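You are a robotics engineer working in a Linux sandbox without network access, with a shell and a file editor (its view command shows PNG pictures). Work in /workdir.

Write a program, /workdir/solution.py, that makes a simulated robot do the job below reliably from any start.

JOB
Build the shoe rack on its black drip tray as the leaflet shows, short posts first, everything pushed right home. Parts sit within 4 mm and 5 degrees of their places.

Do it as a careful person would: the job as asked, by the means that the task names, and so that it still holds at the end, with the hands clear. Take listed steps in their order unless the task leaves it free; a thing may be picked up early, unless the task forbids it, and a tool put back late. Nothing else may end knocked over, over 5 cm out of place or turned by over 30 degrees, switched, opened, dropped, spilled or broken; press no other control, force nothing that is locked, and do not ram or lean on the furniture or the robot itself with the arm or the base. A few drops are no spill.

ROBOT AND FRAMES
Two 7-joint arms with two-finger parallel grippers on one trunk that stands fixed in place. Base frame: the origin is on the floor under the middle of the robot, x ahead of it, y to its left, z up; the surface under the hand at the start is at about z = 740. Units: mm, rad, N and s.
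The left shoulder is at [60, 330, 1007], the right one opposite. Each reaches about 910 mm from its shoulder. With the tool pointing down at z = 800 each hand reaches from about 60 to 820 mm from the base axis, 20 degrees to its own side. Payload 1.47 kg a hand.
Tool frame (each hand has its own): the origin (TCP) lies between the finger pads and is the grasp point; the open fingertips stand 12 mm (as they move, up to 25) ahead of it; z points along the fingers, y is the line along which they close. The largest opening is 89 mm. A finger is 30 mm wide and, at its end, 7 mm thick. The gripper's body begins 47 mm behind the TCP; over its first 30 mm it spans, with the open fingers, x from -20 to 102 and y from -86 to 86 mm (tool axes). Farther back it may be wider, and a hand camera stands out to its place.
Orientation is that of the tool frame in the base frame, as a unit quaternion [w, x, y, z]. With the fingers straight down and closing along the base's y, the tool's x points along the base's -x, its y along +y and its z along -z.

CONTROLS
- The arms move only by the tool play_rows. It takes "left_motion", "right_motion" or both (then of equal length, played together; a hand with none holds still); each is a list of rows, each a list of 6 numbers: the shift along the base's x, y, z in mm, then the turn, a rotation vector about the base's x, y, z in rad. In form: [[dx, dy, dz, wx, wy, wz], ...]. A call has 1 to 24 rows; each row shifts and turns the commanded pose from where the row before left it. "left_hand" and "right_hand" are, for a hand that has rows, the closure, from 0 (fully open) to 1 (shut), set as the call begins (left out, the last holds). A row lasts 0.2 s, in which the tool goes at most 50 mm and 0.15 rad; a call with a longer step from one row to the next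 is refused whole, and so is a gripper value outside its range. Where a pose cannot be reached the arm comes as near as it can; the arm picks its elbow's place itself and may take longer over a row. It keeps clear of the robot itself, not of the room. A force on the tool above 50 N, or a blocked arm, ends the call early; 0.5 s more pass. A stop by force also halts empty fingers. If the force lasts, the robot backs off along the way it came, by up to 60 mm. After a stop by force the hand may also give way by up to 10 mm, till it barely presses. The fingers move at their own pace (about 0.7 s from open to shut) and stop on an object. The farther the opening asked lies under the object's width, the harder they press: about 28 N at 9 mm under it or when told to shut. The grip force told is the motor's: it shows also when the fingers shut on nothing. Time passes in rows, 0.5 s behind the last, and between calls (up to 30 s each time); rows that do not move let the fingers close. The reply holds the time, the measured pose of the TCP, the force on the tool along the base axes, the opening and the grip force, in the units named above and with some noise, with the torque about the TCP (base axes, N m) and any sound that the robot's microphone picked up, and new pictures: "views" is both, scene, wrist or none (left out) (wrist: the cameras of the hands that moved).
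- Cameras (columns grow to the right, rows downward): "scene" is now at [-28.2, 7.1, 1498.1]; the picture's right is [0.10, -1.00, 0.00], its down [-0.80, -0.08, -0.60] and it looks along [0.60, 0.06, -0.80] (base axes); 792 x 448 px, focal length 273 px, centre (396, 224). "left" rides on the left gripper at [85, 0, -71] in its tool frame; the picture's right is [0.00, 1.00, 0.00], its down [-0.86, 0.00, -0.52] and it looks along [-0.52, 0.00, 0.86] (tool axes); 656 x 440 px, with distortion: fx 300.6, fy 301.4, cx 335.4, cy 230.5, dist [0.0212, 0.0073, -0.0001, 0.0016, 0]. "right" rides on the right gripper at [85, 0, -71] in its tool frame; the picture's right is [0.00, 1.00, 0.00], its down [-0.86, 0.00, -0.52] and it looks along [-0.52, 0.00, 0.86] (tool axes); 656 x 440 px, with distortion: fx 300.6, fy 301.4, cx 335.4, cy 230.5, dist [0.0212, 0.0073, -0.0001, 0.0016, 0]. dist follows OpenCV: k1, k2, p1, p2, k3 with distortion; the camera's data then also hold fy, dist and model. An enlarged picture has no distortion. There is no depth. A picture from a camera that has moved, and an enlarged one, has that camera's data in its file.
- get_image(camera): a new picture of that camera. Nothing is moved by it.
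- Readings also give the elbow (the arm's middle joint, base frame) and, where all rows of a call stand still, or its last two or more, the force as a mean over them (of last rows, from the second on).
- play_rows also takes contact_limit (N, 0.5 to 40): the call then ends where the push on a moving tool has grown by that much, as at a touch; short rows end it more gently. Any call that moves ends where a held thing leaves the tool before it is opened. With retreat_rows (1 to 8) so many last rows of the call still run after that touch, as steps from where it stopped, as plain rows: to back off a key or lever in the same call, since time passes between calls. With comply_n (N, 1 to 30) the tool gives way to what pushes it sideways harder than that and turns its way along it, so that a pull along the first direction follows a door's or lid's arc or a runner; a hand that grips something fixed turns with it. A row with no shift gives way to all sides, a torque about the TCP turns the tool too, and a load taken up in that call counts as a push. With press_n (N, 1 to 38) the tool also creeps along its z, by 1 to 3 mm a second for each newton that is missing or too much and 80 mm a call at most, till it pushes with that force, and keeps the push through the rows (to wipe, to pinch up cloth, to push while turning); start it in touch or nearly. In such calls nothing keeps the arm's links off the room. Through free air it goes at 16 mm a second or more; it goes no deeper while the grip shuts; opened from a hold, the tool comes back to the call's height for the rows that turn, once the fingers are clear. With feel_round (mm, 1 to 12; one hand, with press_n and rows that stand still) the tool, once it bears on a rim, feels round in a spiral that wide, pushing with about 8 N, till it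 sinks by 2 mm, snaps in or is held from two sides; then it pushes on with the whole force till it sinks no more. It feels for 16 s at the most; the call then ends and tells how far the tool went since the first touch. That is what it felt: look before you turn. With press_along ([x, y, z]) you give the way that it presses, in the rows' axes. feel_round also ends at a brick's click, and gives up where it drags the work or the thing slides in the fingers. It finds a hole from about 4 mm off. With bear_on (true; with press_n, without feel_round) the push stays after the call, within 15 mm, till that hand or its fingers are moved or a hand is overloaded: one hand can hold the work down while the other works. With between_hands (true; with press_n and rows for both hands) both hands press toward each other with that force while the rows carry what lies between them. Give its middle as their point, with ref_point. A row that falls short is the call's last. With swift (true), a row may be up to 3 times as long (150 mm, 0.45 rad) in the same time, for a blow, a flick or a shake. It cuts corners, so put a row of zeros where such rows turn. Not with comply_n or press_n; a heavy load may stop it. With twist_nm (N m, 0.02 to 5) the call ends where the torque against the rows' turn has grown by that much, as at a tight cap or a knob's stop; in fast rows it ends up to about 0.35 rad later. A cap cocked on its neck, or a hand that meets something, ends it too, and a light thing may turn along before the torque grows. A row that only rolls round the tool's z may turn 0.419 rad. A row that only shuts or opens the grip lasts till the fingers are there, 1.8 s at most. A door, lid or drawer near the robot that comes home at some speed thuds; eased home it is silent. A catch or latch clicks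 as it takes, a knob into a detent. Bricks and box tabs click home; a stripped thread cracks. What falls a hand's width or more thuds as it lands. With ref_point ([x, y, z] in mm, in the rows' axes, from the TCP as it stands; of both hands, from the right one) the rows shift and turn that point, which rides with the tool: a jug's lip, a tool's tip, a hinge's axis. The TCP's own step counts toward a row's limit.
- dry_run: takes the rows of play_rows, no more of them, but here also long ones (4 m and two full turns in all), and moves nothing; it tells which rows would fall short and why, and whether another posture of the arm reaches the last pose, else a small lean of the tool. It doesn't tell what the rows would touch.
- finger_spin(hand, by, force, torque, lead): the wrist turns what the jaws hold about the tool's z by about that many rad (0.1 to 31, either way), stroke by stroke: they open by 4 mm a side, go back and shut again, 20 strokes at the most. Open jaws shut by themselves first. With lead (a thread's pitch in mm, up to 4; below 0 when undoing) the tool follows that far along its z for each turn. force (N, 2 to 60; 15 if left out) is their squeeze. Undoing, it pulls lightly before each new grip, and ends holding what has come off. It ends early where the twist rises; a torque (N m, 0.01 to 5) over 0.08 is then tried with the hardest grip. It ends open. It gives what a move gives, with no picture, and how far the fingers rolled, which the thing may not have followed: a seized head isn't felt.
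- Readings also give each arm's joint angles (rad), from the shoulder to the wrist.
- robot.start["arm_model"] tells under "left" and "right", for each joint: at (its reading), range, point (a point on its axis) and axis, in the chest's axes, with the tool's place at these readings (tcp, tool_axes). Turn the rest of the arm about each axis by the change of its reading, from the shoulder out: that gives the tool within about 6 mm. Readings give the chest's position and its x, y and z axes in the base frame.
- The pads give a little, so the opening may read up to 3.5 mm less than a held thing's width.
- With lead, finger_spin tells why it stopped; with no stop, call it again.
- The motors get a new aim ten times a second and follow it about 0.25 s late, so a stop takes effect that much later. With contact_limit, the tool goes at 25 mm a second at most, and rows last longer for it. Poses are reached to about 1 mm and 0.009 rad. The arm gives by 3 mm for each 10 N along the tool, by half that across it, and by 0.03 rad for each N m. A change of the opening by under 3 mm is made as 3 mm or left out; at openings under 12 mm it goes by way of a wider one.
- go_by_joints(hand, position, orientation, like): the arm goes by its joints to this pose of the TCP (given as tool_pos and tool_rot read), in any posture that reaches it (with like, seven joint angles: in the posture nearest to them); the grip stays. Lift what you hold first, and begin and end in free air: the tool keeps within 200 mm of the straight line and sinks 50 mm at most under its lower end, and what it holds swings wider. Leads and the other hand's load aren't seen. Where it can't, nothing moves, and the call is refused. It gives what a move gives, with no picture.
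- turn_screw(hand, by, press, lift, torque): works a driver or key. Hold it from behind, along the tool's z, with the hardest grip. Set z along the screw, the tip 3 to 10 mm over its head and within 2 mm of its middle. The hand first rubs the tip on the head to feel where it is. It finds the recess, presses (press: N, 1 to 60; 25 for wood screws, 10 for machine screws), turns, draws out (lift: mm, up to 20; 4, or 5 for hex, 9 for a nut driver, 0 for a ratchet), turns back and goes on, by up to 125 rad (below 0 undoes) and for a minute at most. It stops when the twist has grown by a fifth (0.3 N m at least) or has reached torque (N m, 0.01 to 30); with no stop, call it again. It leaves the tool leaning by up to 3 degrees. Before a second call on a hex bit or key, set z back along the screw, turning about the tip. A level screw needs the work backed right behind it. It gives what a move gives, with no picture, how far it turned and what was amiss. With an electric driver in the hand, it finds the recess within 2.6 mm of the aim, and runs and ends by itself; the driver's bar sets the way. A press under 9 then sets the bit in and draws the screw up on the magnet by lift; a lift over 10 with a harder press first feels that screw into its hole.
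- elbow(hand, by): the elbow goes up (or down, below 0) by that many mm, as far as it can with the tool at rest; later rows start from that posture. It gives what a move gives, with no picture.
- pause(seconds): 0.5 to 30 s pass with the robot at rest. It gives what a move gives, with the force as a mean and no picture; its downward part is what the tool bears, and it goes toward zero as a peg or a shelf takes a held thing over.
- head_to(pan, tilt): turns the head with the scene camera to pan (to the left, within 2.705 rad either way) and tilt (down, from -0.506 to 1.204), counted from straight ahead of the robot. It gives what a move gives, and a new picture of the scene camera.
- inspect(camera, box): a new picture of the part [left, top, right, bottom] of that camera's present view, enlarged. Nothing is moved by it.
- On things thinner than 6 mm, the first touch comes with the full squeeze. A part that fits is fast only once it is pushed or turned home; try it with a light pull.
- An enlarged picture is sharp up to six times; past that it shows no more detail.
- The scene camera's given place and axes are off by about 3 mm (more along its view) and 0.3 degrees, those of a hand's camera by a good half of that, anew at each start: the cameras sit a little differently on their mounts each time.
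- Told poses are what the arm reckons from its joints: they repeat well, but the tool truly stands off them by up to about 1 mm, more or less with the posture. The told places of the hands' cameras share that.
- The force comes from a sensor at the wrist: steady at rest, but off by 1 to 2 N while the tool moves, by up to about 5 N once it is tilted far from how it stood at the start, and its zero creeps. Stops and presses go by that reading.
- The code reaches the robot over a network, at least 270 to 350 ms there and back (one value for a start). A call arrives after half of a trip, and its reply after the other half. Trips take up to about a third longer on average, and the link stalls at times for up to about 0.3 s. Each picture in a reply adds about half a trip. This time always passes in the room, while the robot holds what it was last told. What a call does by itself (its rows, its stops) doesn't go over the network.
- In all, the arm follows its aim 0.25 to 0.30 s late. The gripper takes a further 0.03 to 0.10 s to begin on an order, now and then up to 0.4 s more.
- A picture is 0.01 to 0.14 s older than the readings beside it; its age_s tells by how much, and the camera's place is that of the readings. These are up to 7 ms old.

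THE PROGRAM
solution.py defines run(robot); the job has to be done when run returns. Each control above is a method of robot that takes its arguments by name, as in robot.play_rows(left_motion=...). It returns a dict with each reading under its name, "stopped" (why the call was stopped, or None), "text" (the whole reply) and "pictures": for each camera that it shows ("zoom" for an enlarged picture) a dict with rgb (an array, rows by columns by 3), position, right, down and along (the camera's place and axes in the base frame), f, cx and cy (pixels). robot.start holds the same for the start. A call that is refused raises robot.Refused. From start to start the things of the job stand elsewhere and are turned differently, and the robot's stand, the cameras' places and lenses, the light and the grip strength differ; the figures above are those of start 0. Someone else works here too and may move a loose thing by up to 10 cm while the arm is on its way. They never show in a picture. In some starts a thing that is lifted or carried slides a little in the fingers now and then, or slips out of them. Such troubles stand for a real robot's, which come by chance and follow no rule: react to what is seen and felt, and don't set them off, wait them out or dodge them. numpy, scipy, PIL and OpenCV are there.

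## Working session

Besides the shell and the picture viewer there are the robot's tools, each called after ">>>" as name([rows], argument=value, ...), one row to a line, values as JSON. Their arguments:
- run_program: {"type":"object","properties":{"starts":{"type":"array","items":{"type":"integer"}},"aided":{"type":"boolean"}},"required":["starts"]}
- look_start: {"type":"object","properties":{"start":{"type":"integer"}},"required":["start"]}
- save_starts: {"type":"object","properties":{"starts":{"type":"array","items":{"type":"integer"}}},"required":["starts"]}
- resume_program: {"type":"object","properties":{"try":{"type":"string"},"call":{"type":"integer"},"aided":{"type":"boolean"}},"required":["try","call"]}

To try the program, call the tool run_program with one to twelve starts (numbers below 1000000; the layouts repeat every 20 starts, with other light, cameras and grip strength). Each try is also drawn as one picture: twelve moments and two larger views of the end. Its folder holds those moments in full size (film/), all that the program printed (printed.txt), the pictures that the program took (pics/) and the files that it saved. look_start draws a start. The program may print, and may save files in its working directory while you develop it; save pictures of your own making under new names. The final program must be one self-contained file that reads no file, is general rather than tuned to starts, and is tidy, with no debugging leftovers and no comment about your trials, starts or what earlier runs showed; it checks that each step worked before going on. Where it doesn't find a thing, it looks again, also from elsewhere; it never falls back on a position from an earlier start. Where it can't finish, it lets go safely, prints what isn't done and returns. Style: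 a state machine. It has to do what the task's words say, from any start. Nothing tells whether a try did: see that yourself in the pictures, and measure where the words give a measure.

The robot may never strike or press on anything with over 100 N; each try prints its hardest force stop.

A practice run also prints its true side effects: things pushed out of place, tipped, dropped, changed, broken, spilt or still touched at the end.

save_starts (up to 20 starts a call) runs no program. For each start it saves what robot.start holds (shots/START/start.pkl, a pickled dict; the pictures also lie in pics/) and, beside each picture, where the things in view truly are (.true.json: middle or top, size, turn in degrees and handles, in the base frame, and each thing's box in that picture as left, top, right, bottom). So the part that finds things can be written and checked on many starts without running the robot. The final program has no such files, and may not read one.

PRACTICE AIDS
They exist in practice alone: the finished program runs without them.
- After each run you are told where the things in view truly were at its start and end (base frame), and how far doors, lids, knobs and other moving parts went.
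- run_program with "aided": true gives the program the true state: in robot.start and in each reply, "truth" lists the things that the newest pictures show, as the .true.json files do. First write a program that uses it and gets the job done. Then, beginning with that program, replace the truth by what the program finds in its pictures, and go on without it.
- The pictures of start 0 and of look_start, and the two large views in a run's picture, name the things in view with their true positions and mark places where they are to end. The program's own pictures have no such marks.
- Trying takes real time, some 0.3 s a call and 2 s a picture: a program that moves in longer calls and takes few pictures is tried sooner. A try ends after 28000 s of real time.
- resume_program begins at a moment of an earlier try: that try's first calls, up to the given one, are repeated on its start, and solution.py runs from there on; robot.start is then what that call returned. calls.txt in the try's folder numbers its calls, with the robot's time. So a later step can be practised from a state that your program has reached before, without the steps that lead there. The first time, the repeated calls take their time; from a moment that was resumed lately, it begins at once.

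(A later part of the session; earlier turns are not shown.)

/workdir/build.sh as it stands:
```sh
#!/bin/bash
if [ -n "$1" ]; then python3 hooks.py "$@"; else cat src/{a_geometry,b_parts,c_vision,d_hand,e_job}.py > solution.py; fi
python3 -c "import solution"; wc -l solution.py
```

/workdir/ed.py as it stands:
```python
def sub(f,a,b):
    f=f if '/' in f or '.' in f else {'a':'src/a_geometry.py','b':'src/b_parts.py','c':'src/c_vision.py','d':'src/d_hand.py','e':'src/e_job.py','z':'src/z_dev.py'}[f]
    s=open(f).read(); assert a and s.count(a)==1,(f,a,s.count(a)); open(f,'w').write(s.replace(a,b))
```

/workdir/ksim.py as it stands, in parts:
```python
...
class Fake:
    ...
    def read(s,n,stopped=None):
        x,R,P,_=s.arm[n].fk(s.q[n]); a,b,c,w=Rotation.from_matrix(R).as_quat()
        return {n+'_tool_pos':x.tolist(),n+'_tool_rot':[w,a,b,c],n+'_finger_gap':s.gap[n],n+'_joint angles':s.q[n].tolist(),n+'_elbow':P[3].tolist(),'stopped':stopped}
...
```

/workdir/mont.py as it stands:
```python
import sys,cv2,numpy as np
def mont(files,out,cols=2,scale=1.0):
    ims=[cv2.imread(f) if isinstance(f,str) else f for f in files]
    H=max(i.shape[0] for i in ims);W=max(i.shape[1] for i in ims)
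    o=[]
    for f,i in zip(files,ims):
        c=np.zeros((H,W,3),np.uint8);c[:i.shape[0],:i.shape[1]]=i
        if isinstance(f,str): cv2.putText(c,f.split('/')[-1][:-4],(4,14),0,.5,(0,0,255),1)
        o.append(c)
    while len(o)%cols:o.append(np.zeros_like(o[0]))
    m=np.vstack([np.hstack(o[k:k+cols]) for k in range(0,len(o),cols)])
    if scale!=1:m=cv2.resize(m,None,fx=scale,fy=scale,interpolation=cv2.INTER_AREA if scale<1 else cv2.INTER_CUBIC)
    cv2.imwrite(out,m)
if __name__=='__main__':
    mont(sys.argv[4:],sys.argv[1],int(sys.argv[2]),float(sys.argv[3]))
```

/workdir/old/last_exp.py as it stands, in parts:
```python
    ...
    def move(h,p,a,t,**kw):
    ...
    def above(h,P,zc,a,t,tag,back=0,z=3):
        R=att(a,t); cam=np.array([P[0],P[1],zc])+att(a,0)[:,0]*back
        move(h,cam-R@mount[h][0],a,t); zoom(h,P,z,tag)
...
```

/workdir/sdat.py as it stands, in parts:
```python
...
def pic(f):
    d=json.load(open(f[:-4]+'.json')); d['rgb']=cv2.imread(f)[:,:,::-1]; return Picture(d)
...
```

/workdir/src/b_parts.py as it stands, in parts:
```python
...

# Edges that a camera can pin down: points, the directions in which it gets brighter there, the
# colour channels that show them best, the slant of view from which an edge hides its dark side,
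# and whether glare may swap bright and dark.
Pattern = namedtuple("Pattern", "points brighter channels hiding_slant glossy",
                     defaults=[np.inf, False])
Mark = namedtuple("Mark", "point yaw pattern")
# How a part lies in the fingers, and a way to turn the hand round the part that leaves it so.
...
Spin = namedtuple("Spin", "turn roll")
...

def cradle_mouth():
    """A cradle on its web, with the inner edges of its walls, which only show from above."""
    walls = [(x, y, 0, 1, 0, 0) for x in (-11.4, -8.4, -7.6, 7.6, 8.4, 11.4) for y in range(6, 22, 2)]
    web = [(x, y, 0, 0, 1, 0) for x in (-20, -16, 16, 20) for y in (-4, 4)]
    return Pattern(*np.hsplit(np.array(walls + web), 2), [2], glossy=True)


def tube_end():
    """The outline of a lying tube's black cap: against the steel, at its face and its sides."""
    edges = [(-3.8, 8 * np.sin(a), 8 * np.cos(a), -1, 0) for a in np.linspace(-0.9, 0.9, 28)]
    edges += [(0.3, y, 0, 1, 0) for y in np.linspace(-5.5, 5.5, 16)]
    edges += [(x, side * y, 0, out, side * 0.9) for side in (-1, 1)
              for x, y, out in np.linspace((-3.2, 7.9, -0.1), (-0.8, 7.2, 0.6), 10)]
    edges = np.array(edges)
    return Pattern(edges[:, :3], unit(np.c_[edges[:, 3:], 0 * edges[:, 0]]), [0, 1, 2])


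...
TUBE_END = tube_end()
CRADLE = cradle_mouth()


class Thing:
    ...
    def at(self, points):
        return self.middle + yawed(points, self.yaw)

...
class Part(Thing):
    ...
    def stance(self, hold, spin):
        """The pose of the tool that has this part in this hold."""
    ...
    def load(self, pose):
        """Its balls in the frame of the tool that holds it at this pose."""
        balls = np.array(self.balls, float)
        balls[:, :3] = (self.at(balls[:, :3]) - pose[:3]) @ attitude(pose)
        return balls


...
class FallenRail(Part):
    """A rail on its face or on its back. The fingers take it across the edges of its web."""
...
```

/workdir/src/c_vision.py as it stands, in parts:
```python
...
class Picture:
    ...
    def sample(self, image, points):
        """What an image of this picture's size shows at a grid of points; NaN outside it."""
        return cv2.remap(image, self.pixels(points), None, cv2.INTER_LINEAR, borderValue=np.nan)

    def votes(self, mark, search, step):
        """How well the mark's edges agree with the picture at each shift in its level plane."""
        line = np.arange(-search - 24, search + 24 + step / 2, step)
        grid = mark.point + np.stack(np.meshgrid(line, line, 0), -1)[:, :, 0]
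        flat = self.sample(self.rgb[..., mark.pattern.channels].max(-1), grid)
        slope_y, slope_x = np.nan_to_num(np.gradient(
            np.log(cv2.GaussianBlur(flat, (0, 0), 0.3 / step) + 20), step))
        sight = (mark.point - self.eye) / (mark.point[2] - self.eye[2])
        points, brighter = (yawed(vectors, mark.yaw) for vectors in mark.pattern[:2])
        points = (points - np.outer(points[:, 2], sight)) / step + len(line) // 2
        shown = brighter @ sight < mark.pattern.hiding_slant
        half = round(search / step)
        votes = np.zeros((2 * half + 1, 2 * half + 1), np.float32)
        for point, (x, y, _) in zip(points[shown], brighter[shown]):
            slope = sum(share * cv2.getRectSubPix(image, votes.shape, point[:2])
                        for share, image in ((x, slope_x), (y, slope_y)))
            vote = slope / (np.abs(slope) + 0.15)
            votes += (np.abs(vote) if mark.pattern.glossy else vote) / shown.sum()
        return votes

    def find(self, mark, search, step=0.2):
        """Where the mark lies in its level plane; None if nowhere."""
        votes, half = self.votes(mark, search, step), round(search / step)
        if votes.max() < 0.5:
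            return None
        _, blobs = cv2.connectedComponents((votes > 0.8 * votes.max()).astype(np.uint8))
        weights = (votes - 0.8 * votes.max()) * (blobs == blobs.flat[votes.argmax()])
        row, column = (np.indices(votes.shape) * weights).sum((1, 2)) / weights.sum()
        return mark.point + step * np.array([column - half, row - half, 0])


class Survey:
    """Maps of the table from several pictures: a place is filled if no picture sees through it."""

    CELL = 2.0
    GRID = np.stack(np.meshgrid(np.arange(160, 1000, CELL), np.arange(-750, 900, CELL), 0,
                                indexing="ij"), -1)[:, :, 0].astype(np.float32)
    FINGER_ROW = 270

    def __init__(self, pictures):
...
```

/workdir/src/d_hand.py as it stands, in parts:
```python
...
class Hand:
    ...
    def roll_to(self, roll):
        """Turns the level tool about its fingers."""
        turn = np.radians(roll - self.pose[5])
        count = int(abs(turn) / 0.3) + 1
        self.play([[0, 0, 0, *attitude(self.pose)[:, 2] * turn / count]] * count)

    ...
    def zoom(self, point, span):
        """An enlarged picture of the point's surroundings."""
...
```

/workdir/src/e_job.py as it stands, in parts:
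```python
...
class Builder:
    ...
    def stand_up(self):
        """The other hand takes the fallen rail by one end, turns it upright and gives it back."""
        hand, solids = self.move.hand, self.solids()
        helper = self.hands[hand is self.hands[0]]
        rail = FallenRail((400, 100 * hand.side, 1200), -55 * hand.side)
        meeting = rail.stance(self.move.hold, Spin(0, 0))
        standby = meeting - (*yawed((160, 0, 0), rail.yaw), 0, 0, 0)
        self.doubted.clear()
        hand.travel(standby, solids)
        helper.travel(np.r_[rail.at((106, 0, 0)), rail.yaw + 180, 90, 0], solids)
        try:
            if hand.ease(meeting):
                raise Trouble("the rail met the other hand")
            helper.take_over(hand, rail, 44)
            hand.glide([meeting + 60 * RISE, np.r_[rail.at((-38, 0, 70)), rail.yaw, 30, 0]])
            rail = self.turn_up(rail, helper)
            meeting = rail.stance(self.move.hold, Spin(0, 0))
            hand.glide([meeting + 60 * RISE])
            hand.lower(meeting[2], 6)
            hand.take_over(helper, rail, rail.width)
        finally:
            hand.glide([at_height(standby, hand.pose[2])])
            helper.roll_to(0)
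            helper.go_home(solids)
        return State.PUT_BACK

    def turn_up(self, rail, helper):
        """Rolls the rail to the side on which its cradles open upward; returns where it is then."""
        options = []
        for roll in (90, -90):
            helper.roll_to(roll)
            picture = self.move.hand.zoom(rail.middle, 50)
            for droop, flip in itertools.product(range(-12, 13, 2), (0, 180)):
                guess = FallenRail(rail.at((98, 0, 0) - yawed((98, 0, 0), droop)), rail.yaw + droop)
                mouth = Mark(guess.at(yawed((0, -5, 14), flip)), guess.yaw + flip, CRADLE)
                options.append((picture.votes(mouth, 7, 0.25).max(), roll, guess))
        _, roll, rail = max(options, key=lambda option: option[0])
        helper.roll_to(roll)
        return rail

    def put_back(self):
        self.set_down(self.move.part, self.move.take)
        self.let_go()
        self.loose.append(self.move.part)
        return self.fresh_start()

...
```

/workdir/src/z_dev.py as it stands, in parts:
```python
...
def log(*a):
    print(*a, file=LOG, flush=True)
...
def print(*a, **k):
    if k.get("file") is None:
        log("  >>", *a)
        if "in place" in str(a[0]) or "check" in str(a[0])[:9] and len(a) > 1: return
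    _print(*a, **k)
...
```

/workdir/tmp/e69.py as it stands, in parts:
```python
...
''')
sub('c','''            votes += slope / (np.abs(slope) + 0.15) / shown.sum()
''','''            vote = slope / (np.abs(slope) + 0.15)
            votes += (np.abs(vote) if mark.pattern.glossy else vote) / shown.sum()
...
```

```bash
cd /workdir && cat src/d_hand.py
```

```text
# ---------------------------------------------------------------------------------- hands

@functools.cache
def gripper_balls(opening):
    """The gripper with its camera, in the tool frame."""
    pad, tip = opening / 2, 24.5 - 12.5 * (max(opening - 20, 0) / 69) ** 2
    link = np.linspace((pad + 11, tip - 45), (min(pad + 44, 78), -50), 6)
    finger = np.array([*box_balls((-15, pad + 1, tip - 15), (15, pad + 7, tip - 1), 8),
                       *box_balls((-15, pad + 1, tip - 50), (15, pad + 13, tip - 15), 12),
                       *((x, y, z, 10) for x in (-8, 8) for y, z in (*link, (link[-1, 0], -66)))])
    return np.array([*finger, *finger * [1, -1, 1, 1],
                     *box_balls((-23, -52, -77), (23, 52, -48), 13),
                     *box_balls((-53, -20, -110), (-30, 20, -73), 13),
                     *box_balls((70, -16, -97), (108, 16, -58), 13),
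                     *((0, y, z, 38) for y in (-20, 20) for z in (-95, -125)),
                     *((0, 0, z, 50) for z in (-160, -200, -240))])


class Linkage:
    """An arm's joints at some angles. The arm follows a row with the least turn of them."""

    def __init__(self, start, name, angles):
        model = start["arm_model"][name]
        self.angles, self.axes = np.array(model["at"]), np.array(model["axis"])
        self.points = np.vstack([model["point"], model["tcp"]]) + start["chest position"]
        self.limits = np.array(model["range"]).T
        self.turn(angles - self.angles)

    @property
    def elbow(self):
        return self.points[3]

    def turn(self, turns):
        self.angles = self.angles + turns
        self.points, self.axes = self.points.copy(), self.axes.copy()
        for joint, angle in enumerate(turns):
            turn, pivot = cv2.Rodrigues(angle * self.axes[joint])[0], self.points[joint]
            self.points[joint:] = pivot + (self.points[joint:] - pivot) @ turn.T
            self.axes[joint:] = self.axes[joint:] @ turn.T

    def jacobian(self):
        return np.hstack([np.cross(self.axes, self.points[7] - self.points[:7]), self.axes]).T

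    def swivelled(self, way):
        """Yields the arm with its elbow ever higher (way 1) or lower (-1) and the tool at rest."""
        arm = copy.copy(self)
        for _ in range(12):
            idle = np.linalg.svd(arm.jacobian())[2][-1]
            climb = idle[:2] @ np.cross(arm.axes[:2], arm.elbow - arm.points[1])[:, 2]
            if abs(climb) < 6 + 4 * way:
                return
            arm.turn(0.16 * way * np.sign(climb) * idle)
            yield copy.copy(arm)

    def unease(self, rows, wall, solids):
        """How near the rows bring the arm to its limits, to lined-up joints and to the room."""
        arm, angles, forearm = copy.copy(self), [], []
        for row in rows:
            arm.turn(np.linalg.pinv(arm.jacobian()) @ row)
            angles.append(arm.angles)
            axis = arm.axes[4] * np.sign(arm.axes[4] @ (arm.elbow - arm.points[4]))
            forearm += [(*(arm.points[4] + step * axis), radius)
                        for step, radius in ((85, 55), (170, 65), (255, 80), (340, 80))]
        least, most, forearm = np.min(angles, 0), np.max(angles, 0), np.array(forearm)
        play = np.delete(np.minimum(least - self.limits[0], self.limits[1] - most), 3)
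        excess = [*(1 - play / 0.4), 1 - least[1] / 0.6, 0.6 - least[5],
                  (forearm[:, 1].max() + 45 - wall) / 20, 2 - clearance(forearm, solids) / 20]
        return (np.maximum(excess, 0) ** 2).sum()


class Hand:
    """One arm with its gripper and wrist camera."""

    STRETCH, FOLD = 649, 185            # how far the wrist can be from the shoulder
    TWIST = (-170, 115)                 # of the left hand from straight out; the right mirrors it
    REST = [-1.85, 1.0, 2.25, 1.9, -0.8, 1.9, 0.3]
    MARGIN = 18

    def __init__(self, robot, name, bystanders):
        self.robot, self.name, self.bystanders = robot, name, bystanders
        self.side = 1 if name == "left" else -1
        self.reading = dict(robot.start)
        self.shoulder = np.add(robot.start["chest position"], (60, 330 * self.side, 0))
        self.home = np.array([400, 480 * self.side, 1120, 0, 10, 0], float)
        self.wall = 690                 # y that no part of the arm is to pass
        self.missed = []                # places that the wrist failed to reach
        self.at_home = False
        self.load = None                # balls of the held part in the tool frame
        self.camera = Picture(robot.start["pictures"][name])
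        self.mount = (self.camera.eye - self.pose[:3]) @ attitude(self.pose)
        self.view_axes = self.camera.axes @ attitude(self.pose)
        self.mount_error = None         # shift and rotation vector in the tool frame

    @property
    def pose(self):
        w, x, y, z = self.reading[f"{self.name}_tool_rot"]
        matrix = Rotation.from_quat([x, y, z, w]).as_matrix()
        return self.unwound(pose_of(self.reading[f"{self.name}_tool_pos"], matrix))

    @property
    def opening(self):
        return self.reading[f"{self.name}_finger_gap"]

    # What the arm can reach, and the room that it takes.

    def azimuth(self, poses):
        offset = poses[..., :2] - self.shoulder[:2]
        return np.degrees(np.arctan2(offset[..., 1], offset[..., 0]))

    def twist(self, poses):
        middle = np.mean(self.TWIST)
        return middle + wrap(self.side * (poses[..., 3] - self.azimuth(poses)) - middle)

    def unwound(self, pose):
        """The same pose, with the heading that lies within the wrist's range."""
        return np.array([*pose[:3], self.azimuth(pose) + self.side * self.twist(pose), *pose[4:]])

    def wrist(self, poses):
        along = attitude(poses)[:, :, 2]
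        flange = poses[:, :3] - 247 * along
        back = self.shoulder - flange
        return flange + 76 * unit(back - along * (back * along).sum(1, keepdims=True))

    def spare(self, poses):
        """How much farther out and how much farther in the wrist could go."""
        offset = self.wrist(poses) - self.shoulder
        from_base = np.hypot(np.hypot(offset[:, 0], offset[:, 1]), np.maximum(offset[:, 2], 0))
        return self.STRETCH - np.linalg.norm(offset, axis=1), from_base - self.FOLD

    def strain(self, poses):
        """How awkward each pose is for the arm; infinite if out of reach."""
        (outward, inward), twist, wrist = self.spare(poses), self.twist(poses), self.wrist(poses)
        ahead = wrist[:, 0] - self.shoulder[0] - 70
        strain = sum(np.maximum(60 - room, 0) / 30 for room in (outward, inward + 10, ahead))
        strain += ((twist - np.mean(self.TWIST) / 2) / 120) ** 2
        strain += sum(3 * (np.linalg.norm(wrist - place, axis=1) < 50) for place in self.missed)
        rooms = (outward - 12, inward, ahead, twist - self.TWIST[0], self.TWIST[1] - twist)
        return np.where(np.min(rooms, 0) > 0, strain, np.inf)

    def tool_balls(self):
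        balls = gripper_balls(round(self.opening))
        return balls if self.load is None else np.vstack([balls, self.load])

    def forearm(self, poses, length=180):
        """Balls for the wrist at each pose, and for the lowest that the forearm can lie."""
        wrist = self.wrist(poses)
        back = unit(self.shoulder - wrist)
        return np.stack([np.c_[wrist + step * back, np.full(len(poses), 68)]
                         for step in range(0, length + 1, 60)], 1)

    def body(self, poses, balls):
        return np.hstack([carried(balls, poses), self.forearm(poses)])

    def overhang(self, body):
        """How far a body reaches past the wall at each of its poses."""
        return (body[..., 1] + body[..., 3]).max(-1) - self.wall

    # Moving.

    def call(self, control, **arguments):
        """Gives the robot an order, and makes sure that a held part is still held as it was."""
        opening = self.opening
        try:
            reply = getattr(self.robot, control)(**arguments)
        except self.robot.Refused as refusal:
            raise Trouble(f"{control} was refused: {refusal}") from refusal
        self.reading.update(reply)
        if self.load is not None and self.opening < 4:
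            self.load = None
            raise Trouble("the part slipped out of the fingers")
        if self.load is not None and self.opening < opening - 5:
            self.load[:, :3] -= 20 * UP @ attitude(self.pose)
            raise Trouble("the part slipped down to the fingertips")
        return reply

    def play(self, rows, **options):
        """Plays rows; returns whether they ended early at a touch that was allowed for."""
        self.at_home = False
        for first in range(0, len(rows), 24):
            motion = {f"{self.name}_motion": np.array(rows[first:first + 24], float).tolist()}
            stopped = self.call("play_rows", **motion, **options)["stopped"]
            if stopped and not options.keys() & {"contact_limit", "press_n"}:
                raise Trouble(f"the {self.name} arm was stopped: {stopped}")
            if stopped:
                return True
        return False

    def rows_through(self, path, pace=1.0):
        """Rows that lead through the poses, starting and ending gently."""
        path = np.vstack([self.pose, path])
        path[:, 3] = np.unwrap(path[:, 3], period=360)
        steps = np.abs(np.diff(path, axis=0)) / pace
        lengths = np.maximum(np.linalg.norm(steps[:, :3], axis=1) / 34, steps[:, 3:].sum(1) / 5.8)
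        marks = np.r_[0, np.cumsum(lengths)]
        share = np.linspace(0, 1, int(marks[-1]) + 2)
        eased = (share - 0.4 * np.sin(2 * np.pi * share) / (2 * np.pi)) * marks[-1]
        poses = np.array([np.interp(eased, marks, column) for column in path.T]).T
        turns = attitude(poses[1:]) @ attitude(poses[:-1]).transpose(0, 2, 1)
        return np.hstack([np.diff(poses[:, :3], axis=0), Rotation.from_matrix(turns).as_rotvec()])

    def glide(self, path):
        self.play(self.rows_through(path))

    def roll_to(self, roll):
        """Turns the level tool about its fingers."""
        turn = np.radians(roll - self.pose[5])
        count = int(abs(turn) / 0.3) + 1
        self.play([[0, 0, 0, *attitude(self.pose)[:, 2] * turn / count]] * count)

    def steer(self, path, onward, solids):
        """Glides along the path, in legs if need be, with the elbow set for it and the way on."""
        rows = self.rows_through([*path, *onward])
        arm = Linkage(self.robot.start, self.name, self.reading[f"{self.name}_joint angles"])
        options = [(arm.unease(rows, self.wall, solids), 0.0)]
        for way in (1, -1) if options[0][0] > 0.25 else ():
            options += [(other.unease(rows, self.wall, solids) + 0.04 * step,
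                         other.elbow[2] - arm.elbow[2])
                        for step, other in enumerate(arm.swivelled(way), 2)]
        unease, by = min(options)
        if unease > 0.8 and len(rows) > 12 and len(path) > 4:
            self.steer(path[:len(path) // 2], [], solids)
            self.steer(path[len(path) // 2:], onward, solids)
        else:
            if abs(by) > 3:
                self.call("elbow", hand=self.name, by=float(by))
            self.glide(path)

    def route(self, goal, solids, pull):
        """Poses that lead round the shoulder, drawn in by so much half way, and over everything."""
        start = self.pose
        path = np.linspace(start, goal, 16)
        angle = np.radians(np.linspace(*self.azimuth(path[[0, -1]]), len(path)))
        outward = np.c_[np.cos(angle), np.sin(angle)]
        radius = np.linspace(*np.hypot(*(path[[0, -1], :2] - self.shoulder[:2]).T), len(path))
        radius -= pull * np.sin(np.linspace(0, np.pi, len(path)))
        dodge = np.zeros((len(path), 2))
        for _ in range(3):
            path[:, :2] = self.shoulder[:2] + radius[:, None] * outward - dodge
            bodies = self.body(path, self.tool_balls())
            level = max(path[:, 2] + [lift_needed(body, solids, self.MARGIN) for body in bodies])
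            path[:, 2] = np.maximum(np.linspace(start[2], goal[2], len(path)), level)
            far, near = self.spare(path[1:-1])
            radius[1:-1] += np.maximum(-near, 0) - np.maximum(12 - far, 0)
            dodge[1:-1, 1] += np.maximum(self.overhang(bodies[1:-1]), 0)
        return path

    def travel(self, goal, solids):
        """Goes to the goal or to just above it, rather in front of a bystander than over it."""
        goal = self.unwound(goal)
        for pull in (0, 40, 80, 130, 200):
            path = self.route(goal, solids, pull)
            body = self.body(path[3:-3], self.tool_balls())
            if all(clearance(body, thing.solids()) > self.MARGIN + 8 for thing in self.bystanders):
                break
        if path[0, 2] > self.pose[2] + 3:
            self.glide(path[:1])
        self.steer(path[1:], [goal], solids)
        if np.linalg.norm(self.pose[:3] - path[-1, :3]) > 15:
            self.missed.extend(self.wrist(path[-1:]))
            raise Trouble(f"the {self.name} arm fell short of its goal")

    def line_up(self, goal, solids):
        """Comes to rest exactly above the goal."""
        self.travel(goal, solids)
        above = at_height(goal, self.pose[2])
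        for _ in range(4):
            if np.linalg.norm(self.pose[:2] - goal[:2]) < 1.2:
                return
            self.glide([above])
        if np.linalg.norm(self.pose[:2] - goal[:2]) > 2:
            self.missed.extend(self.wrist(above[None]))
            raise Trouble(f"the {self.name} arm does not get above its goal")

    def ease(self, goal, limit=2.5):
        """Goes slowly to the pose or till it touches; returns whether it touched."""
        return self.play(self.rows_through([goal], pace=0.3), contact_limit=limit)

    def lower(self, z, limit=2.5):
        return self.ease(at_height(self.pose, z), limit)

    def step_over(self, goal):
        """Takes the held part's weight off its seat, shifts it to the goal and lowers it there."""
        start = self.pose + 3 * RISE
        self.glide([start])
        self.glide([at_height(goal, start[2])])
        self.lower(goal[2] - 1)

    def press(self, force, circle=None, **options):
        """Pushes straight down, at will going round a small circle and back to its middle."""
        path = [] if circle is None else [yawed((circle, 0, 0), yaw) for yaw in range(0, 405, 45)]
        steps = np.diff([(0, 0, 0), *path, *[(0, 0, 0)] * 3], axis=0)
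        self.play(np.hstack([steps, 0 * steps]), press_n=force, press_along=[0, 0, -1], **options)

    def open_to(self, opening):
        self.play([[0] * 6], **{f"{self.name}_hand": 1 - opening / FULL_OPENING})

    def take_over(self, other, part, width):
        """Closes on a part that the other hand holds; that one lets go."""
        self.open_to(0)
        if abs(self.opening - width) > 3:
            self.open_to(60)
            raise Trouble(f"the {self.name} hand did not get hold of the {part.name}")
        self.load, other.load = part.load(self.pose), None
        other.open_to(60)

    def rise(self, solids):
        """Goes straight up till the hand is clear, and opens it wide if it is empty."""
        balls = self.tool_balls()
        if self.load is None:
            balls = np.vstack([balls, gripper_balls(FULL_OPENING)])
        lift = lift_needed(self.body(self.pose[None], balls), solids, self.MARGIN)
        if lift > 1:
            self.glide([self.pose + lift * RISE])
        if self.load is None and self.opening < FULL_OPENING - 5:
            self.open_to(FULL_OPENING)

    def go_home(self, solids=None):
        """Parks the arm in its usual posture, by way of rows when the solids are known."""
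        if self.at_home:
            return
        if solids is not None:
            self.rise(solids)
            self.travel(self.home, solids)
        x, y, z, w = Rotation.from_matrix(attitude(self.home)).as_quat().tolist()
        self.call("go_by_joints", hand=self.name, position=self.home[:3].tolist(),
                  orientation=[w, x, y, z], like=self.REST)
        self.at_home = True

    # Looking.

    def free_sights(self):
        """Directions in the tool frame in which the camera sees past the fingers and load."""
        grid = itertools.product(np.linspace(-0.72, 0.72, 25), np.linspace(-0.48, 0.48, 17), [1])
        sights = unit(np.array(list(grid)) @ self.view_axes)
        balls = self.tool_balls() - (*self.mount, 0)
        balls = balls[balls[:, :3] @ self.view_axes[2] > 35]
        apart = np.linalg.norm(sights[:, None] - unit(balls[:, :3]), axis=2)
        hidden = (balls[:, 3] + 3) / np.linalg.norm(balls[:, :3], axis=1)
        return sights[(apart > hidden + 0.12).all(1)]

    def viewpoint(self, point, work, solids, slant, leeway):
        """A pose with a free, steep view of the point; without leeway at the work's angles."""
        sights, distances = self.free_sights(), np.arange(135, 440, 25)
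        choices = [work[3:]]
        if leeway:
            choices += itertools.product(work[3] + np.arange(-135, 181, 45), (15, 30), [0])
        options = []
        for angles in choices:
            turn = attitude([0, 0, 0, *angles])
            rays = -sights @ turn.T
            costs = (4 * np.linalg.norm(rays[:, :2] / np.maximum(rays[:, 2:], 0.1) - slant, axis=1)
                     + 2 * np.linalg.norm(sights - self.view_axes[2], axis=1)
                     + np.abs(angles - work[3:]) @ [1 / 120, 1 / 50, 1 / 50])
            for index in np.argsort(costs)[:60]:
                options += [(costs[index] + distance / 150, *rays[index],
                             *(point + distance * rays[index] - turn @ self.mount), *angles)
                            for distance in distances]
        costs, rays, poses = np.split(np.array(options), [1, 4], axis=1)
        costs = costs[:, 0] + self.strain(poses) / 3
        for index in np.argsort(costs)[:np.isfinite(costs).sum()]:
            ray = np.c_[point + np.outer(np.arange(30, 200, 10), rays[index]), np.zeros(17)]
            if clearance(ray, solids) > 9:
                body = self.body(poses[[index]], self.tool_balls())
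                if self.overhang(body) < 0 and clearance(body, solids) > self.MARGIN + 3:
                    return poses[index]
        raise Unseen(f"the {self.name} camera has no free view of {np.round(point)}")

    def corrected(self, data):
        picture = Picture(data)
        if self.mount_error is not None:
            turn = attitude(self.pose)
            picture.eye += turn @ self.mount_error[:3]
            picture.axes = Rotation.from_rotvec(turn @ self.mount_error[3:]).apply(picture.axes)
        return picture

    def picture(self):
        return self.corrected(self.call("get_image", camera=self.name)["pictures"][self.name])

    def close_up(self, point, work, solids, slant=(0, 0), span=50, leeway=True):
        self.travel(self.viewpoint(point, work, solids, slant, leeway), solids)
        return self.zoom(point, span)

    def zoom(self, point, span):
        """An enlarged picture of the point's surroundings."""
        local = self.view_axes @ ((point - self.pose[:3]) @ attitude(self.pose) - self.mount)
        size = np.array(self.camera.rgb.shape[1::-1])
        half = size * np.clip(self.camera.focal[0] * span / local[2] / size[1], 0.09, 0.5)
        centre = self.camera.centre + self.camera.focal * local[:2] / local[2]
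        centre = np.clip(centre, half, size - half)
        box = np.r_[centre - half, centre + half].round().astype(int).tolist()
        return self.corrected(self.call("inspect", camera=self.name, box=box)["pictures"]["zoom"])

    def sight(self, mark, work, solids, slant=(0, 0), leeway=True):
        """Finds the mark, from a second side if need be; returns the camera's place and its own."""
        for aside, search in (((0, 0), 14), ((-0.1, -0.1 * self.side), 22)):
            picture = self.close_up(mark.point, work, solids, np.add(slant, aside), search + 32,
                                    leeway)
            point = picture.find(mark, search)
            if point is not None:
                return picture.eye, point
        raise Unseen(f"nothing is to be seen where expected at {np.round(mark.point)}")

    def locate(self, mark, work, solids, slants):
        """Where the mark is, and how high, by views from these slants."""
        sights = [self.sight(mark, work, solids, yawed((slant, 0, 0), mark.yaw)[:2])
                  for slant in slants]
        return crossing([(eye, unit(seen - eye)) for eye, seen in sights], mark.point[2])

    def calibrate(self, mark, solids):
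        """Finds how the camera really sits on the hand, from views of one mark from many sides."""
        views = []
        for twist, tilt, slant in ((0, 30, 0), (70, 25, 0), (70, 8, 0.3), (0, 8, -0.3),
                                   (-70, 30, -0.3), (-70, 8, 0), (-140, 8, 0)):
            work = np.array([*mark.point, self.azimuth(mark.point) + self.side * twist, tilt, 0])
            eye, point = self.sight(mark, work, solids, yawed((slant, 0, 0), work[3])[:2], False)
            views.append((attitude(self.pose), eye, point))
            mark = mark._replace(point=point)

        def misfit(guess):
            error, target = guess[:6], mark.point + guess[6:]
            misses = []
            for turn, eye, point in views:
                ray = unit(Rotation.from_rotvec(turn @ error[3:]).apply(point - eye))
                misses.append(np.cross(target - eye - turn @ error[:3], ray) / 0.15)
            return np.r_[np.ravel(misses), error / np.repeat([1.2, 0.002], 3), guess[8] / 0.7]

        fit = least_squares(misfit, np.zeros(9), x_scale="jac")
        if np.abs(fit.fun).max() > 10:
            raise Trouble(f"the {self.name} camera's views of the tray disagree")
        self.mount_error = fit.x[:6]
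```

```bash
cd /workdir && cat t_cr.py resume.py src/x_fall.py && ls runs/023_start457/pics | tail -5 && python3 mont.py tmp/f.png 2 1.0 runs/023_start457/pics/660_zoom.png runs/023_start457/pics/663_zoom.png
```

```text
from sdat import *
import sys
def scores(P,side=1):
    rail=FallenRail((400,100*side,1200),-55*side); o=[]
    for droop, flip in itertools.product(range(-12, 13, 2), (0, 180)):
        guess = FallenRail(rail.at((98, 0, 0) - yawed((98, 0, 0), droop)), rail.yaw + droop)
        o.append((round(float(P.votes(Mark(guess.at(yawed((0, -5, 14), flip)), guess.yaw + flip, CRADLE), 7, 0.25).max()),2),droop,flip))
    return max(o[::2]),max(o[1::2])
def files(run): return sorted((f for f in glob.glob(f'{run}/pics/*zoom.png') if json.load(open(f[:-4]+'.json'))['position'][2]>1330),key=lambda f:int(os.path.basename(f).split('_')[0]))
if __name__=='__main__':
  for run in sys.argv[1:]:
    for f in files(run): print(f[5:],scores(pic(f)))
# usage: resume.py RUN CALL STATE  -> appends the snapshot to solution.py (build with z_dev first)
import sys,pickle
S=pickle.load(open(f'runs/{sys.argv[1]}/snaps.pkl','rb'))
k=(int(sys.argv[2]),sys.argv[3])
open('solution.py','a').write(f"\nRESUME = {(k[0],k[1],S[k])!r}\n")


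def run(robot):
    ROBOT[0] = robot
    B = Builder(robot)
    try:
        B.survey(); B.calibrate(); B.count_posts()
        hand, rng = B.hands[0], np.random.default_rng(int(abs(B.tray.middle[0] * 7 + B.tray.middle[1])))
        B.todo = [s for s in B.todo if s.kind is Rail]
        for n in range(2):
            rails = [p for p in B.loose if type(p) is Rail]
            def room(r):
                others = [t for t in B.kit() if t is not r]
                return min(beside(r.at([(x, 0, 0) for x in range(-100, 101, 20)]), B.solids(others)[1:]).min(), B.map.left_edge - r.middle[1] + 20)
            for rail in sorted(rails, key=room, reverse=True):
                grips = B.grips(rail)
                keys = sorted((k for k in grips if k[0] is hand and k[1].offset == 0), key=lambda k: grips[k][0])
                if keys: break
            key = keys[0]
            B.move = move = Move(0, hand, key[1], rail, grips[key][1], rail, grips[key][1])
            B.fetch()
            pose = rail.stance(move.hold, move.take)
            roll = (42, -42)[(n + rng.integers(2)) % 2]
            hand.glide([pose + 30 * RISE]); hand.glide([np.r_[pose[:2], pose[2] + 30, pose[3:5], roll]])
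            hand.lower(pose[2] - 5)
            hand.load = None; hand.open_to(50); hand.glide([hand.pose + 100 * RISE]); hand.glide([pose + 150 * RISE])
            log("LAID", roll, near_truth(rail))
            B.survey(); B.loose += B.holder.posts(LongPost)
            B.doubted += [r.middle for r in B.loose if type(r) is Rail and np.linalg.norm(r.middle - rail.middle) < 45]
            B.survey(); B.loose += B.holder.posts(LongPost)
            state = B.plan()
            if type(B.move.part) is not FallenRail: _print("no fallen rail planned"); continue
            while state is not State.SURVEY:
                try: state = getattr(B, state.value)()
                except Trouble as t: _print(state, t); state = B.recover(state, t)
            B.survey(); B.loose += B.holder.posts(LongPost)
            move.hand.glide([move.hand.home])
            T = [t for t in TRUTH["_last"] if "rail" in t["name"]]
            _print("roll", roll, "then", near_truth(move.part))
            found = min((r for r in B.loose if type(r) is Rail), key=lambda r: np.linalg.norm(r.middle - move.part.middle))
            hand.close_up(found.middle, np.r_[found.middle, 0, 20, 0], B.solids(), slant=(-0.3, 0), span=50)
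    except Exception:
        _print(traceback.format_exc()[-700:])
    dump()
    _print("clock", CLOCK[0], "calls", NCALL[0])
866_zoom.png
870_zoom.json
870_zoom.png
872_zoom.json
872_zoom.png
```

View /workdir/tmp/f.png

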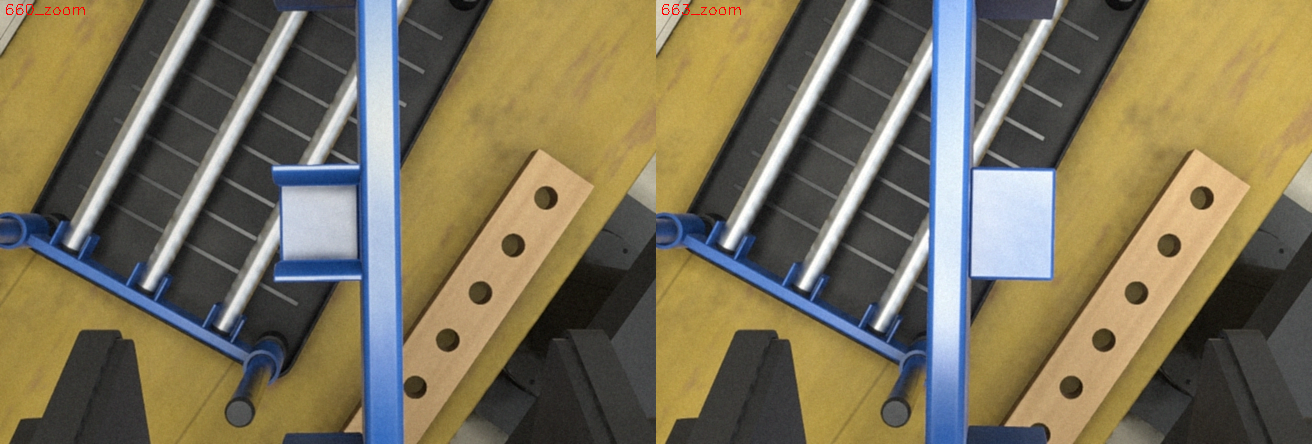

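```bash
cd /workdir && cp -r src old/src_024 && cat > tmp/e70.py <<'EOF'
from ed import sub
sub('b', '''# Edges that a camera can pin down: points, the directions in which it gets brighter there, the
# colour channels that show them best, the slant of view from which an edge hides its dark side,
# and whether glare may swap bright and dark.
Pattern = namedtuple("Pattern", "points brighter channels hiding_slant glossy",
                     defaults=[np.inf, False])
''', '''# Edges that a camera can pin down: points, the directions in which it gets brighter there, the
# colour channels that show them best, and the slant of view from which an edge hides its dark side.
Pattern = namedtuple("Pattern", "points brighter channels hiding_slant", defaults=[np.inf])
''')
s=open('src/b_parts.py').read()
a=s.index('def cradle_mouth'); b=s.index('def tube_end')
s=s[:a]+s[b:]
s=s.replace('CRADLE = cradle_mouth()\n','')
open('src/b_parts.py','w').write(s)
sub('c', '''            vote = slope / (np.abs(slope) + 0.15)
            votes += (np.abs(vote) if mark.pattern.glossy else vote) / shown.sum()
''', '''            votes += slope / (np.abs(slope) + 0.15) / shown.sum()
''')
sub('c', '''        return mark.point + step * np.array([column - half, row - half, 0])
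''', '''        return mark.point + step * np.array([column - half, row - half, 0])

    def cradle_walls(self, rail, step=0.25):
        """How clearly all four edges of the middle cradle's walls show, as they do from above."""
        grid = np.stack(np.meshgrid(np.arange(-20, 20, step), np.arange(-22, 22, step), 14), -1)
        flat = self.sample(self.rgb, rail.at(grid.reshape(-1, 3)).reshape(*grid.shape[:2], 3))
        streaks = cv2.blur(np.log(np.nan_to_num(flat) + 20), (3, round(12 / step)))
        edges = cv2.dilate(np.abs(np.gradient(streaks, step, axis=1)).max(-1), np.ones((1, 5)))
        starts = np.round(np.array([0, 3.4, 19.4, 22.8]) / step).astype(int)
        return np.min([edges[:, start:start - starts[-1] - 1] for start in starts], 0).max()
''')
s=open('src/e_job.py').read()
a=s.index('    def turn_up'); b=s.index('    def put_back')
s=s[:a]+s[b:]
open('src/e_job.py','w').write(s)
sub('e', '''            rail = self.turn_up(rail, helper)
            meeting = rail.stance(self.move.hold, Spin(0, 0))
''', '''            walls = {}
            for roll in (90, -90):
                helper.roll_to(roll)
                walls[roll] = hand.zoom(rail.middle, 50).cradle_walls(rail)
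            helper.roll_to(max(walls, key=walls.get))
''')
EOF
python3 -c "exec(open('tmp/e70.py').read())" && ./build.sh && cat > t_cr.py <<'EOF'
from sdat import *
import sys
def scores(P):
    side=1 if P.eye[1]>0 else -1
    return round(float(P.cradle_walls(FallenRail((400,100*side,1200),-55*side))),3)
def files(run): return sorted((f for f in glob.glob(f'{run}/pics/*zoom.png') if json.load(open(f[:-4]+'.json'))['position'][2]>1330),key=lambda f:int(os.path.basename(f).split('_')[0]))
if __name__=='__main__':
  for run in sys.argv[1:]:
    print(run[5:],[(os.path.basename(f)[:-9],scores(pic(f))) for f in files(run)])
EOF
python3 t_cr.py runs/023_start457; cat hooks.py; sed -n 1,175p src/z_dev.py
```

```text
1455 solution.py
023_start457 [('660', 1.197), ('663', 0.11)]
# dev only: the sources with the attributes that the logging and the offline tests read
def source(names):
    s=''.join(open(f'src/{n}.py').read() for n in names)
    for a,b in (("        if votes.max() < 0.5:\n","        self.score = votes.max()\n        if votes.max() < 0.5:\n"),
                ("            best[beside(self.GRID","            thing.score = best.max()\n            best[beside(self.GRID"),
                ("        if np.abs(fit.fun).max()","        self.fit = fit\n        if np.abs(fit.fun).max()"),
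                ("    def run(self):\n        state = State.SURVEY\n","    def run(self, state=State.SURVEY):\n")):
        s=s.replace(a,b)
    return s
ALL=('a_geometry','b_parts','c_vision','d_hand','e_job')
if __name__=='__main__':
    import sys; open('solution.py','w').write(source(ALL+tuple(sys.argv[1:])))


# ======================================================================= dev logging
import pickle, traceback, time
LOG = open("log.txt", "w")
def log(*a):
    print(*a, file=LOG, flush=True)
TRUTH = {}
CLOCK = [0.0]
def r1(v): return np.round(np.array(v, float), 1).tolist()
_call = Hand.call
def call(self, control, **a):
    try: r = _call(self, control, **a)
    except Trouble as e:
        if "refused" not in str(e): NCALL[0] += 1
        raise
    CLOCK[0] = r.get("clock", CLOCK[0])
    for t in r.get("truth", None) or []:
        TRUTH[t["name"]] = t
    TRUTH["_last"] = r.get("truth", None) or []
    NCALL[0] += 1
    NPIC[0] += len(r.get("pictures") or {})
    TRACE.append(dict(n=NCALL[0], control=control, hand=self.name, clock=CLOCK[0], pose=self.pose, gap=self.opening, load=self.load is not None, state=STATE[0], truth=r.get("truth"),
                      joints=self.reading[self.name + "_joint angles"], elbow=self.reading[self.name + "_elbow"], force=r.get(self.name + "_force"), grip=r.get(self.name + "_gripper_force")))
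    odd = [l for l in r.get("text", "").split("\n") if l and not l.startswith(("left_", "right_", "clock", "chest", "head", "stopped in")) and "joints allow" not in l]
    if odd and control not in ("inspect", "get_image"): log(f"    #{NCALL[0]} TEXT", *[l[:200] for l in odd], self.reading[self.name + "_joint angles"])
    if control == "elbow": log(f"    #{NCALL[0]} elbow {a['by']:.0f}: {TRACE[-2]['elbow']} -> {TRACE[-1]['elbow']} moved {r1(TRACE[-1]['pose'] - TRACE[-2]['pose'])} {CLOCK[0] - TRACE[-2]['clock']:.1f}s")
    if r.get("stopped") or {"contact_limit", "press_n"} & a.keys():
        opts = {k: v for k, v in a.items() if "motion" not in k and k != "press_along"}
        log(f"    #{NCALL[0]} {control} {opts} -> z {self.pose[2]:.1f} xy {r1(self.pose[:2])} F {r.get(self.name+'_force')} T {r.get(self.name+'_torque')} gap {self.opening} stop={r.get('stopped')}", f"rows {len(a.get(self.name + '_motion', []))}")
    return r
NCALL = [0]; NPIC = [0]; TRACE = []; STATE = ['']
Hand.call = call
_sight = Hand.sight
def sight(self, mark, work, solids, *a, **k):
    eye, point = _sight(self, mark, work, solids, *a, **k)
    d = eye - point
    log(f"    #{NCALL[0]} sight {r1(point)} off {r1((point - mark.point)[:2])} slant {np.round(d[:2] / d[2], 2).tolist()} h {d[2]:.0f} score {SCORE[0]:.2f} tilt {self.pose[4]:.0f} pic {NPIC[0]}")
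    return eye, point
Hand.sight = sight
SCORE = [0]
_find = Picture.find
def find(self, mark, search, **k):
    p = _find(self, mark, search, **k)
    SCORE[0] = self.score
    if p is None: log(f"    #{NCALL[0]} not found {r1(mark.point)} score {self.score:.2f}")
    return p
Picture.find = find
def near_truth(thing):
    c = [t for t in TRUTH.get("_last", []) if thing.name.split()[-1] in t["name"]]
    if not c: return None
    t = min(c, key=lambda t: np.linalg.norm(np.array(t["centre"]) - thing.middle))
    return t["name"], r1(np.array(t["centre"]) - thing.middle), t.get("yaw"), {k: v for k, v in t.items() if k in ("tilt", "lean")}
import io, zlib, base64
ROBOT = [None]
SNAPS = {}
def freeze(o, memo):
    if o is ROBOT[0]: return ("robot",)
    if id(o) in memo: return ("ref", memo[id(o)])
    if isinstance(o, type): return ("cls", o.__name__)
    if o is RING or o is CAP or o is TUBE_END: return ("cls", "RING" if o is RING else "CAP" if o is CAP else "TUBE_END")
    if isinstance(o, tuple) and hasattr(o, "_fields"): return ("nt", type(o).__name__, [freeze(x, memo) for x in o])
    if isinstance(o, (list, tuple)): return (type(o).__name__, [freeze(x, memo) for x in o])
    if isinstance(o, dict): return (type(o).__name__ if type(o) is Counter else "dict", [(freeze(k, memo), freeze(v, memo)) for k, v in o.items() if k not in ("pictures", "truth", "arm_model")])
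    if type(o).__module__ == Thing.__module__ and hasattr(o, "__dict__") and not isinstance(o, enum.Enum):
        memo[id(o)] = n = len(memo)
        d = {k: v for k, v in vars(o).items() if k not in ("views", "fit")}
        if isinstance(o, Picture): d["rgb"] = o.rgb[:, :, :0]
        if isinstance(o, Survey): d["free"] = np.minimum(o.free, 60).astype(np.uint8) // 4 * 4
        return ("obj", n, type(o).__name__, {k: freeze(v, memo) for k, v in d.items()})
    return ("raw", o)
def thaw(f, memo):
    k = f[0]
    if k == "robot": return ROBOT[0]
    if k == "ref": return memo[f[1]]
    if k == "cls": return globals()[f[1]]
    if k == "nt": return globals()[f[1]](*[thaw(x, memo) for x in f[2]])
    if k in ("list", "tuple"): return {"list": list, "tuple": tuple}[k](thaw(x, memo) for x in f[1])
    if k in ("dict", "Counter"): return {"dict": dict, "Counter": Counter}[k]({thaw(a, memo): thaw(b, memo) for a, b in f[1]})
    if k == "obj":
        memo[f[1]] = o = object.__new__(globals()[f[2]])
        for a, b in f[3].items(): setattr(o, a, thaw(b, memo))
        return o
    return f[1]
def snapshot(B, name):
    SNAPS[NCALL[0], name] = base64.b64encode(zlib.compress(pickle.dumps(freeze(B, {})))).decode()
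    if name in ("plan", "survey", "finish", "straighten"): dump()
def dump():
    pickle.dump(TRACE, open("trace.pkl", "wb")); pickle.dump(SNAPS, open("snaps.pkl", "wb"))
def wrap_state(name):
    f = getattr(Builder, name)
    def g(self):
        log(f"[{CLOCK[0]:.0f}s #{NCALL[0]}] {name}")
        STATE[0] = name
        snapshot(self, name)
        try:
            s = f(self)
        except Trouble as e:
            log("  TROUBLE", e)
            raise
        m = self.move
        if name == "survey":
            log("  tray", r1(self.tray.middle), self.tray.yaw, "holder", r1(self.holder.middle), self.holder.yaw, "edge", self.map.left_edge)
            for p in self.loose + self.bystanders:
                if not isinstance(p, Post): log("  ", p.name, r1(p.middle), p.yaw, round(float(p.score), 2))
        if name == "calibrate":
            for h in self.hands:
                if hasattr(h, "fit"): log("  cal", h.name, np.round(h.fit.x * [1, 1, 1, 1e3, 1e3, 1e3, 1, 1, 1], 2).tolist(), "max", np.abs(h.fit.fun).max().round(1))
        if name == "count_posts":
            log("  posts", [(p.name, r1(p.middle[:2])) for p in self.loose if isinstance(p, Post)])
        if name == "plan" and m is not None and s is State.FETCH:
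            log("  move", m.slot and m.slot.label, m.hand.name, m.hold, r1(m.part.middle), round(m.part.yaw), m.take, "->", r1(m.goal.middle), m.put, round(m.cost, 1))
        if name == "fetch":
            log("  part was", r1(m.part.middle), round(m.part.yaw, 1), "gap", m.hand.opening, *(["SAG", m.hold.sag] if m.hold.sag else []))
        if name == "aim":
            log("  tray", r1(self.tray.middle), round(self.tray.yaw, 2), "goal", r1(m.goal.middle))
        if name == "check":
            log("  truth", near_truth(m.goal))
        return s
    setattr(Builder, name, g)
for _s in State:
    if _s is not State.DONE: wrap_state(_s.value)
_votes = Picture.votes; CR = []
def votes(self, mark, *a):
    v = _votes(self, mark, *a)
    if mark.pattern is CRADLE:
        CR.append((round(float(v.max()), 2), mark.yaw, ((np.array(np.unravel_index(v.argmax(), v.shape))[::-1] - len(v) // 2) * a[1]).round(1).tolist()))
        if len(CR) == 26: log(f"    #{NCALL[0]} cradle", max(CR[::2]), max(CR[1::2])); CR.clear()
    return v
Picture.votes = votes
_take = Hand.take_over
def take_over(self, other, part, width):
    log(f"    #{NCALL[0]} take_over {self.name}", r1(self.pose), near_truth(part), other.reading[other.name + "_force"])
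    _take(self, other, part, width)
    log(f"    #{NCALL[0]} taken gap {self.opening}", near_truth(part), self.reading[self.name + "_force"], self.reading[self.name + "_torque"])
Hand.take_over = take_over
_loc = Hand.locate
def locate(self, mark, *a):
    p = _loc(self, mark, *a); log("  >>    check", np.round(p - mark.point, 1)); return p
Hand.locate = locate
def wrap_insert(name):
    f = getattr(Builder, name)
    def g(self, place, spin):
        pose = place.stance(self.move.hold, spin)
        log(" ", name, "at", r1(pose), "shift", r1(yawed(place.middle - self.move.goal.middle, -self.tray.yaw)[:2]), "yaw", round(wrap(place.yaw - self.move.goal.yaw), 1), "pinch", round(self.move.pinch, 1))
        ok = f(self, place, spin)
        log("  height", round(self.move.hand.pose[2] - pose[2], 1), "pose off", r1(wrap(self.move.hand.pose - pose)))
        return ok
    setattr(Builder, name, g)
wrap_insert("set_down"); wrap_insert("lay_in")
_print = print
def print(*a, **k):
    if k.get("file") is None:
        log("  >>", *a)
        if "in place" in str(a[0]) or "check" in str(a[0])[:9] and len(a) > 1: return
    _print(*a, **k)
RESUME = None
def run(robot):
    ROBOT[0] = robot
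    try:
        if RESUME is None:
            Builder(robot).run()
        else:
            NCALL[0], name, blob = RESUME
            B = thaw(pickle.loads(zlib.decompress(base64.b64decode(blob))), {})
            for h in B.hands: h.bystanders = B.bystanders
            if not hasattr(B, "doubted"): B.doubted = []
            for h in B.hands: h.reading.update({k: v for k, v in robot.start.items() if k != "pictures"})
            B.run(State(name))
    except Exception:
        log(traceback.format_exc()); _print(traceback.format_exc()[-900:])
    dump()
    _print("clock", CLOCK[0], "calls", NCALL[0])
```

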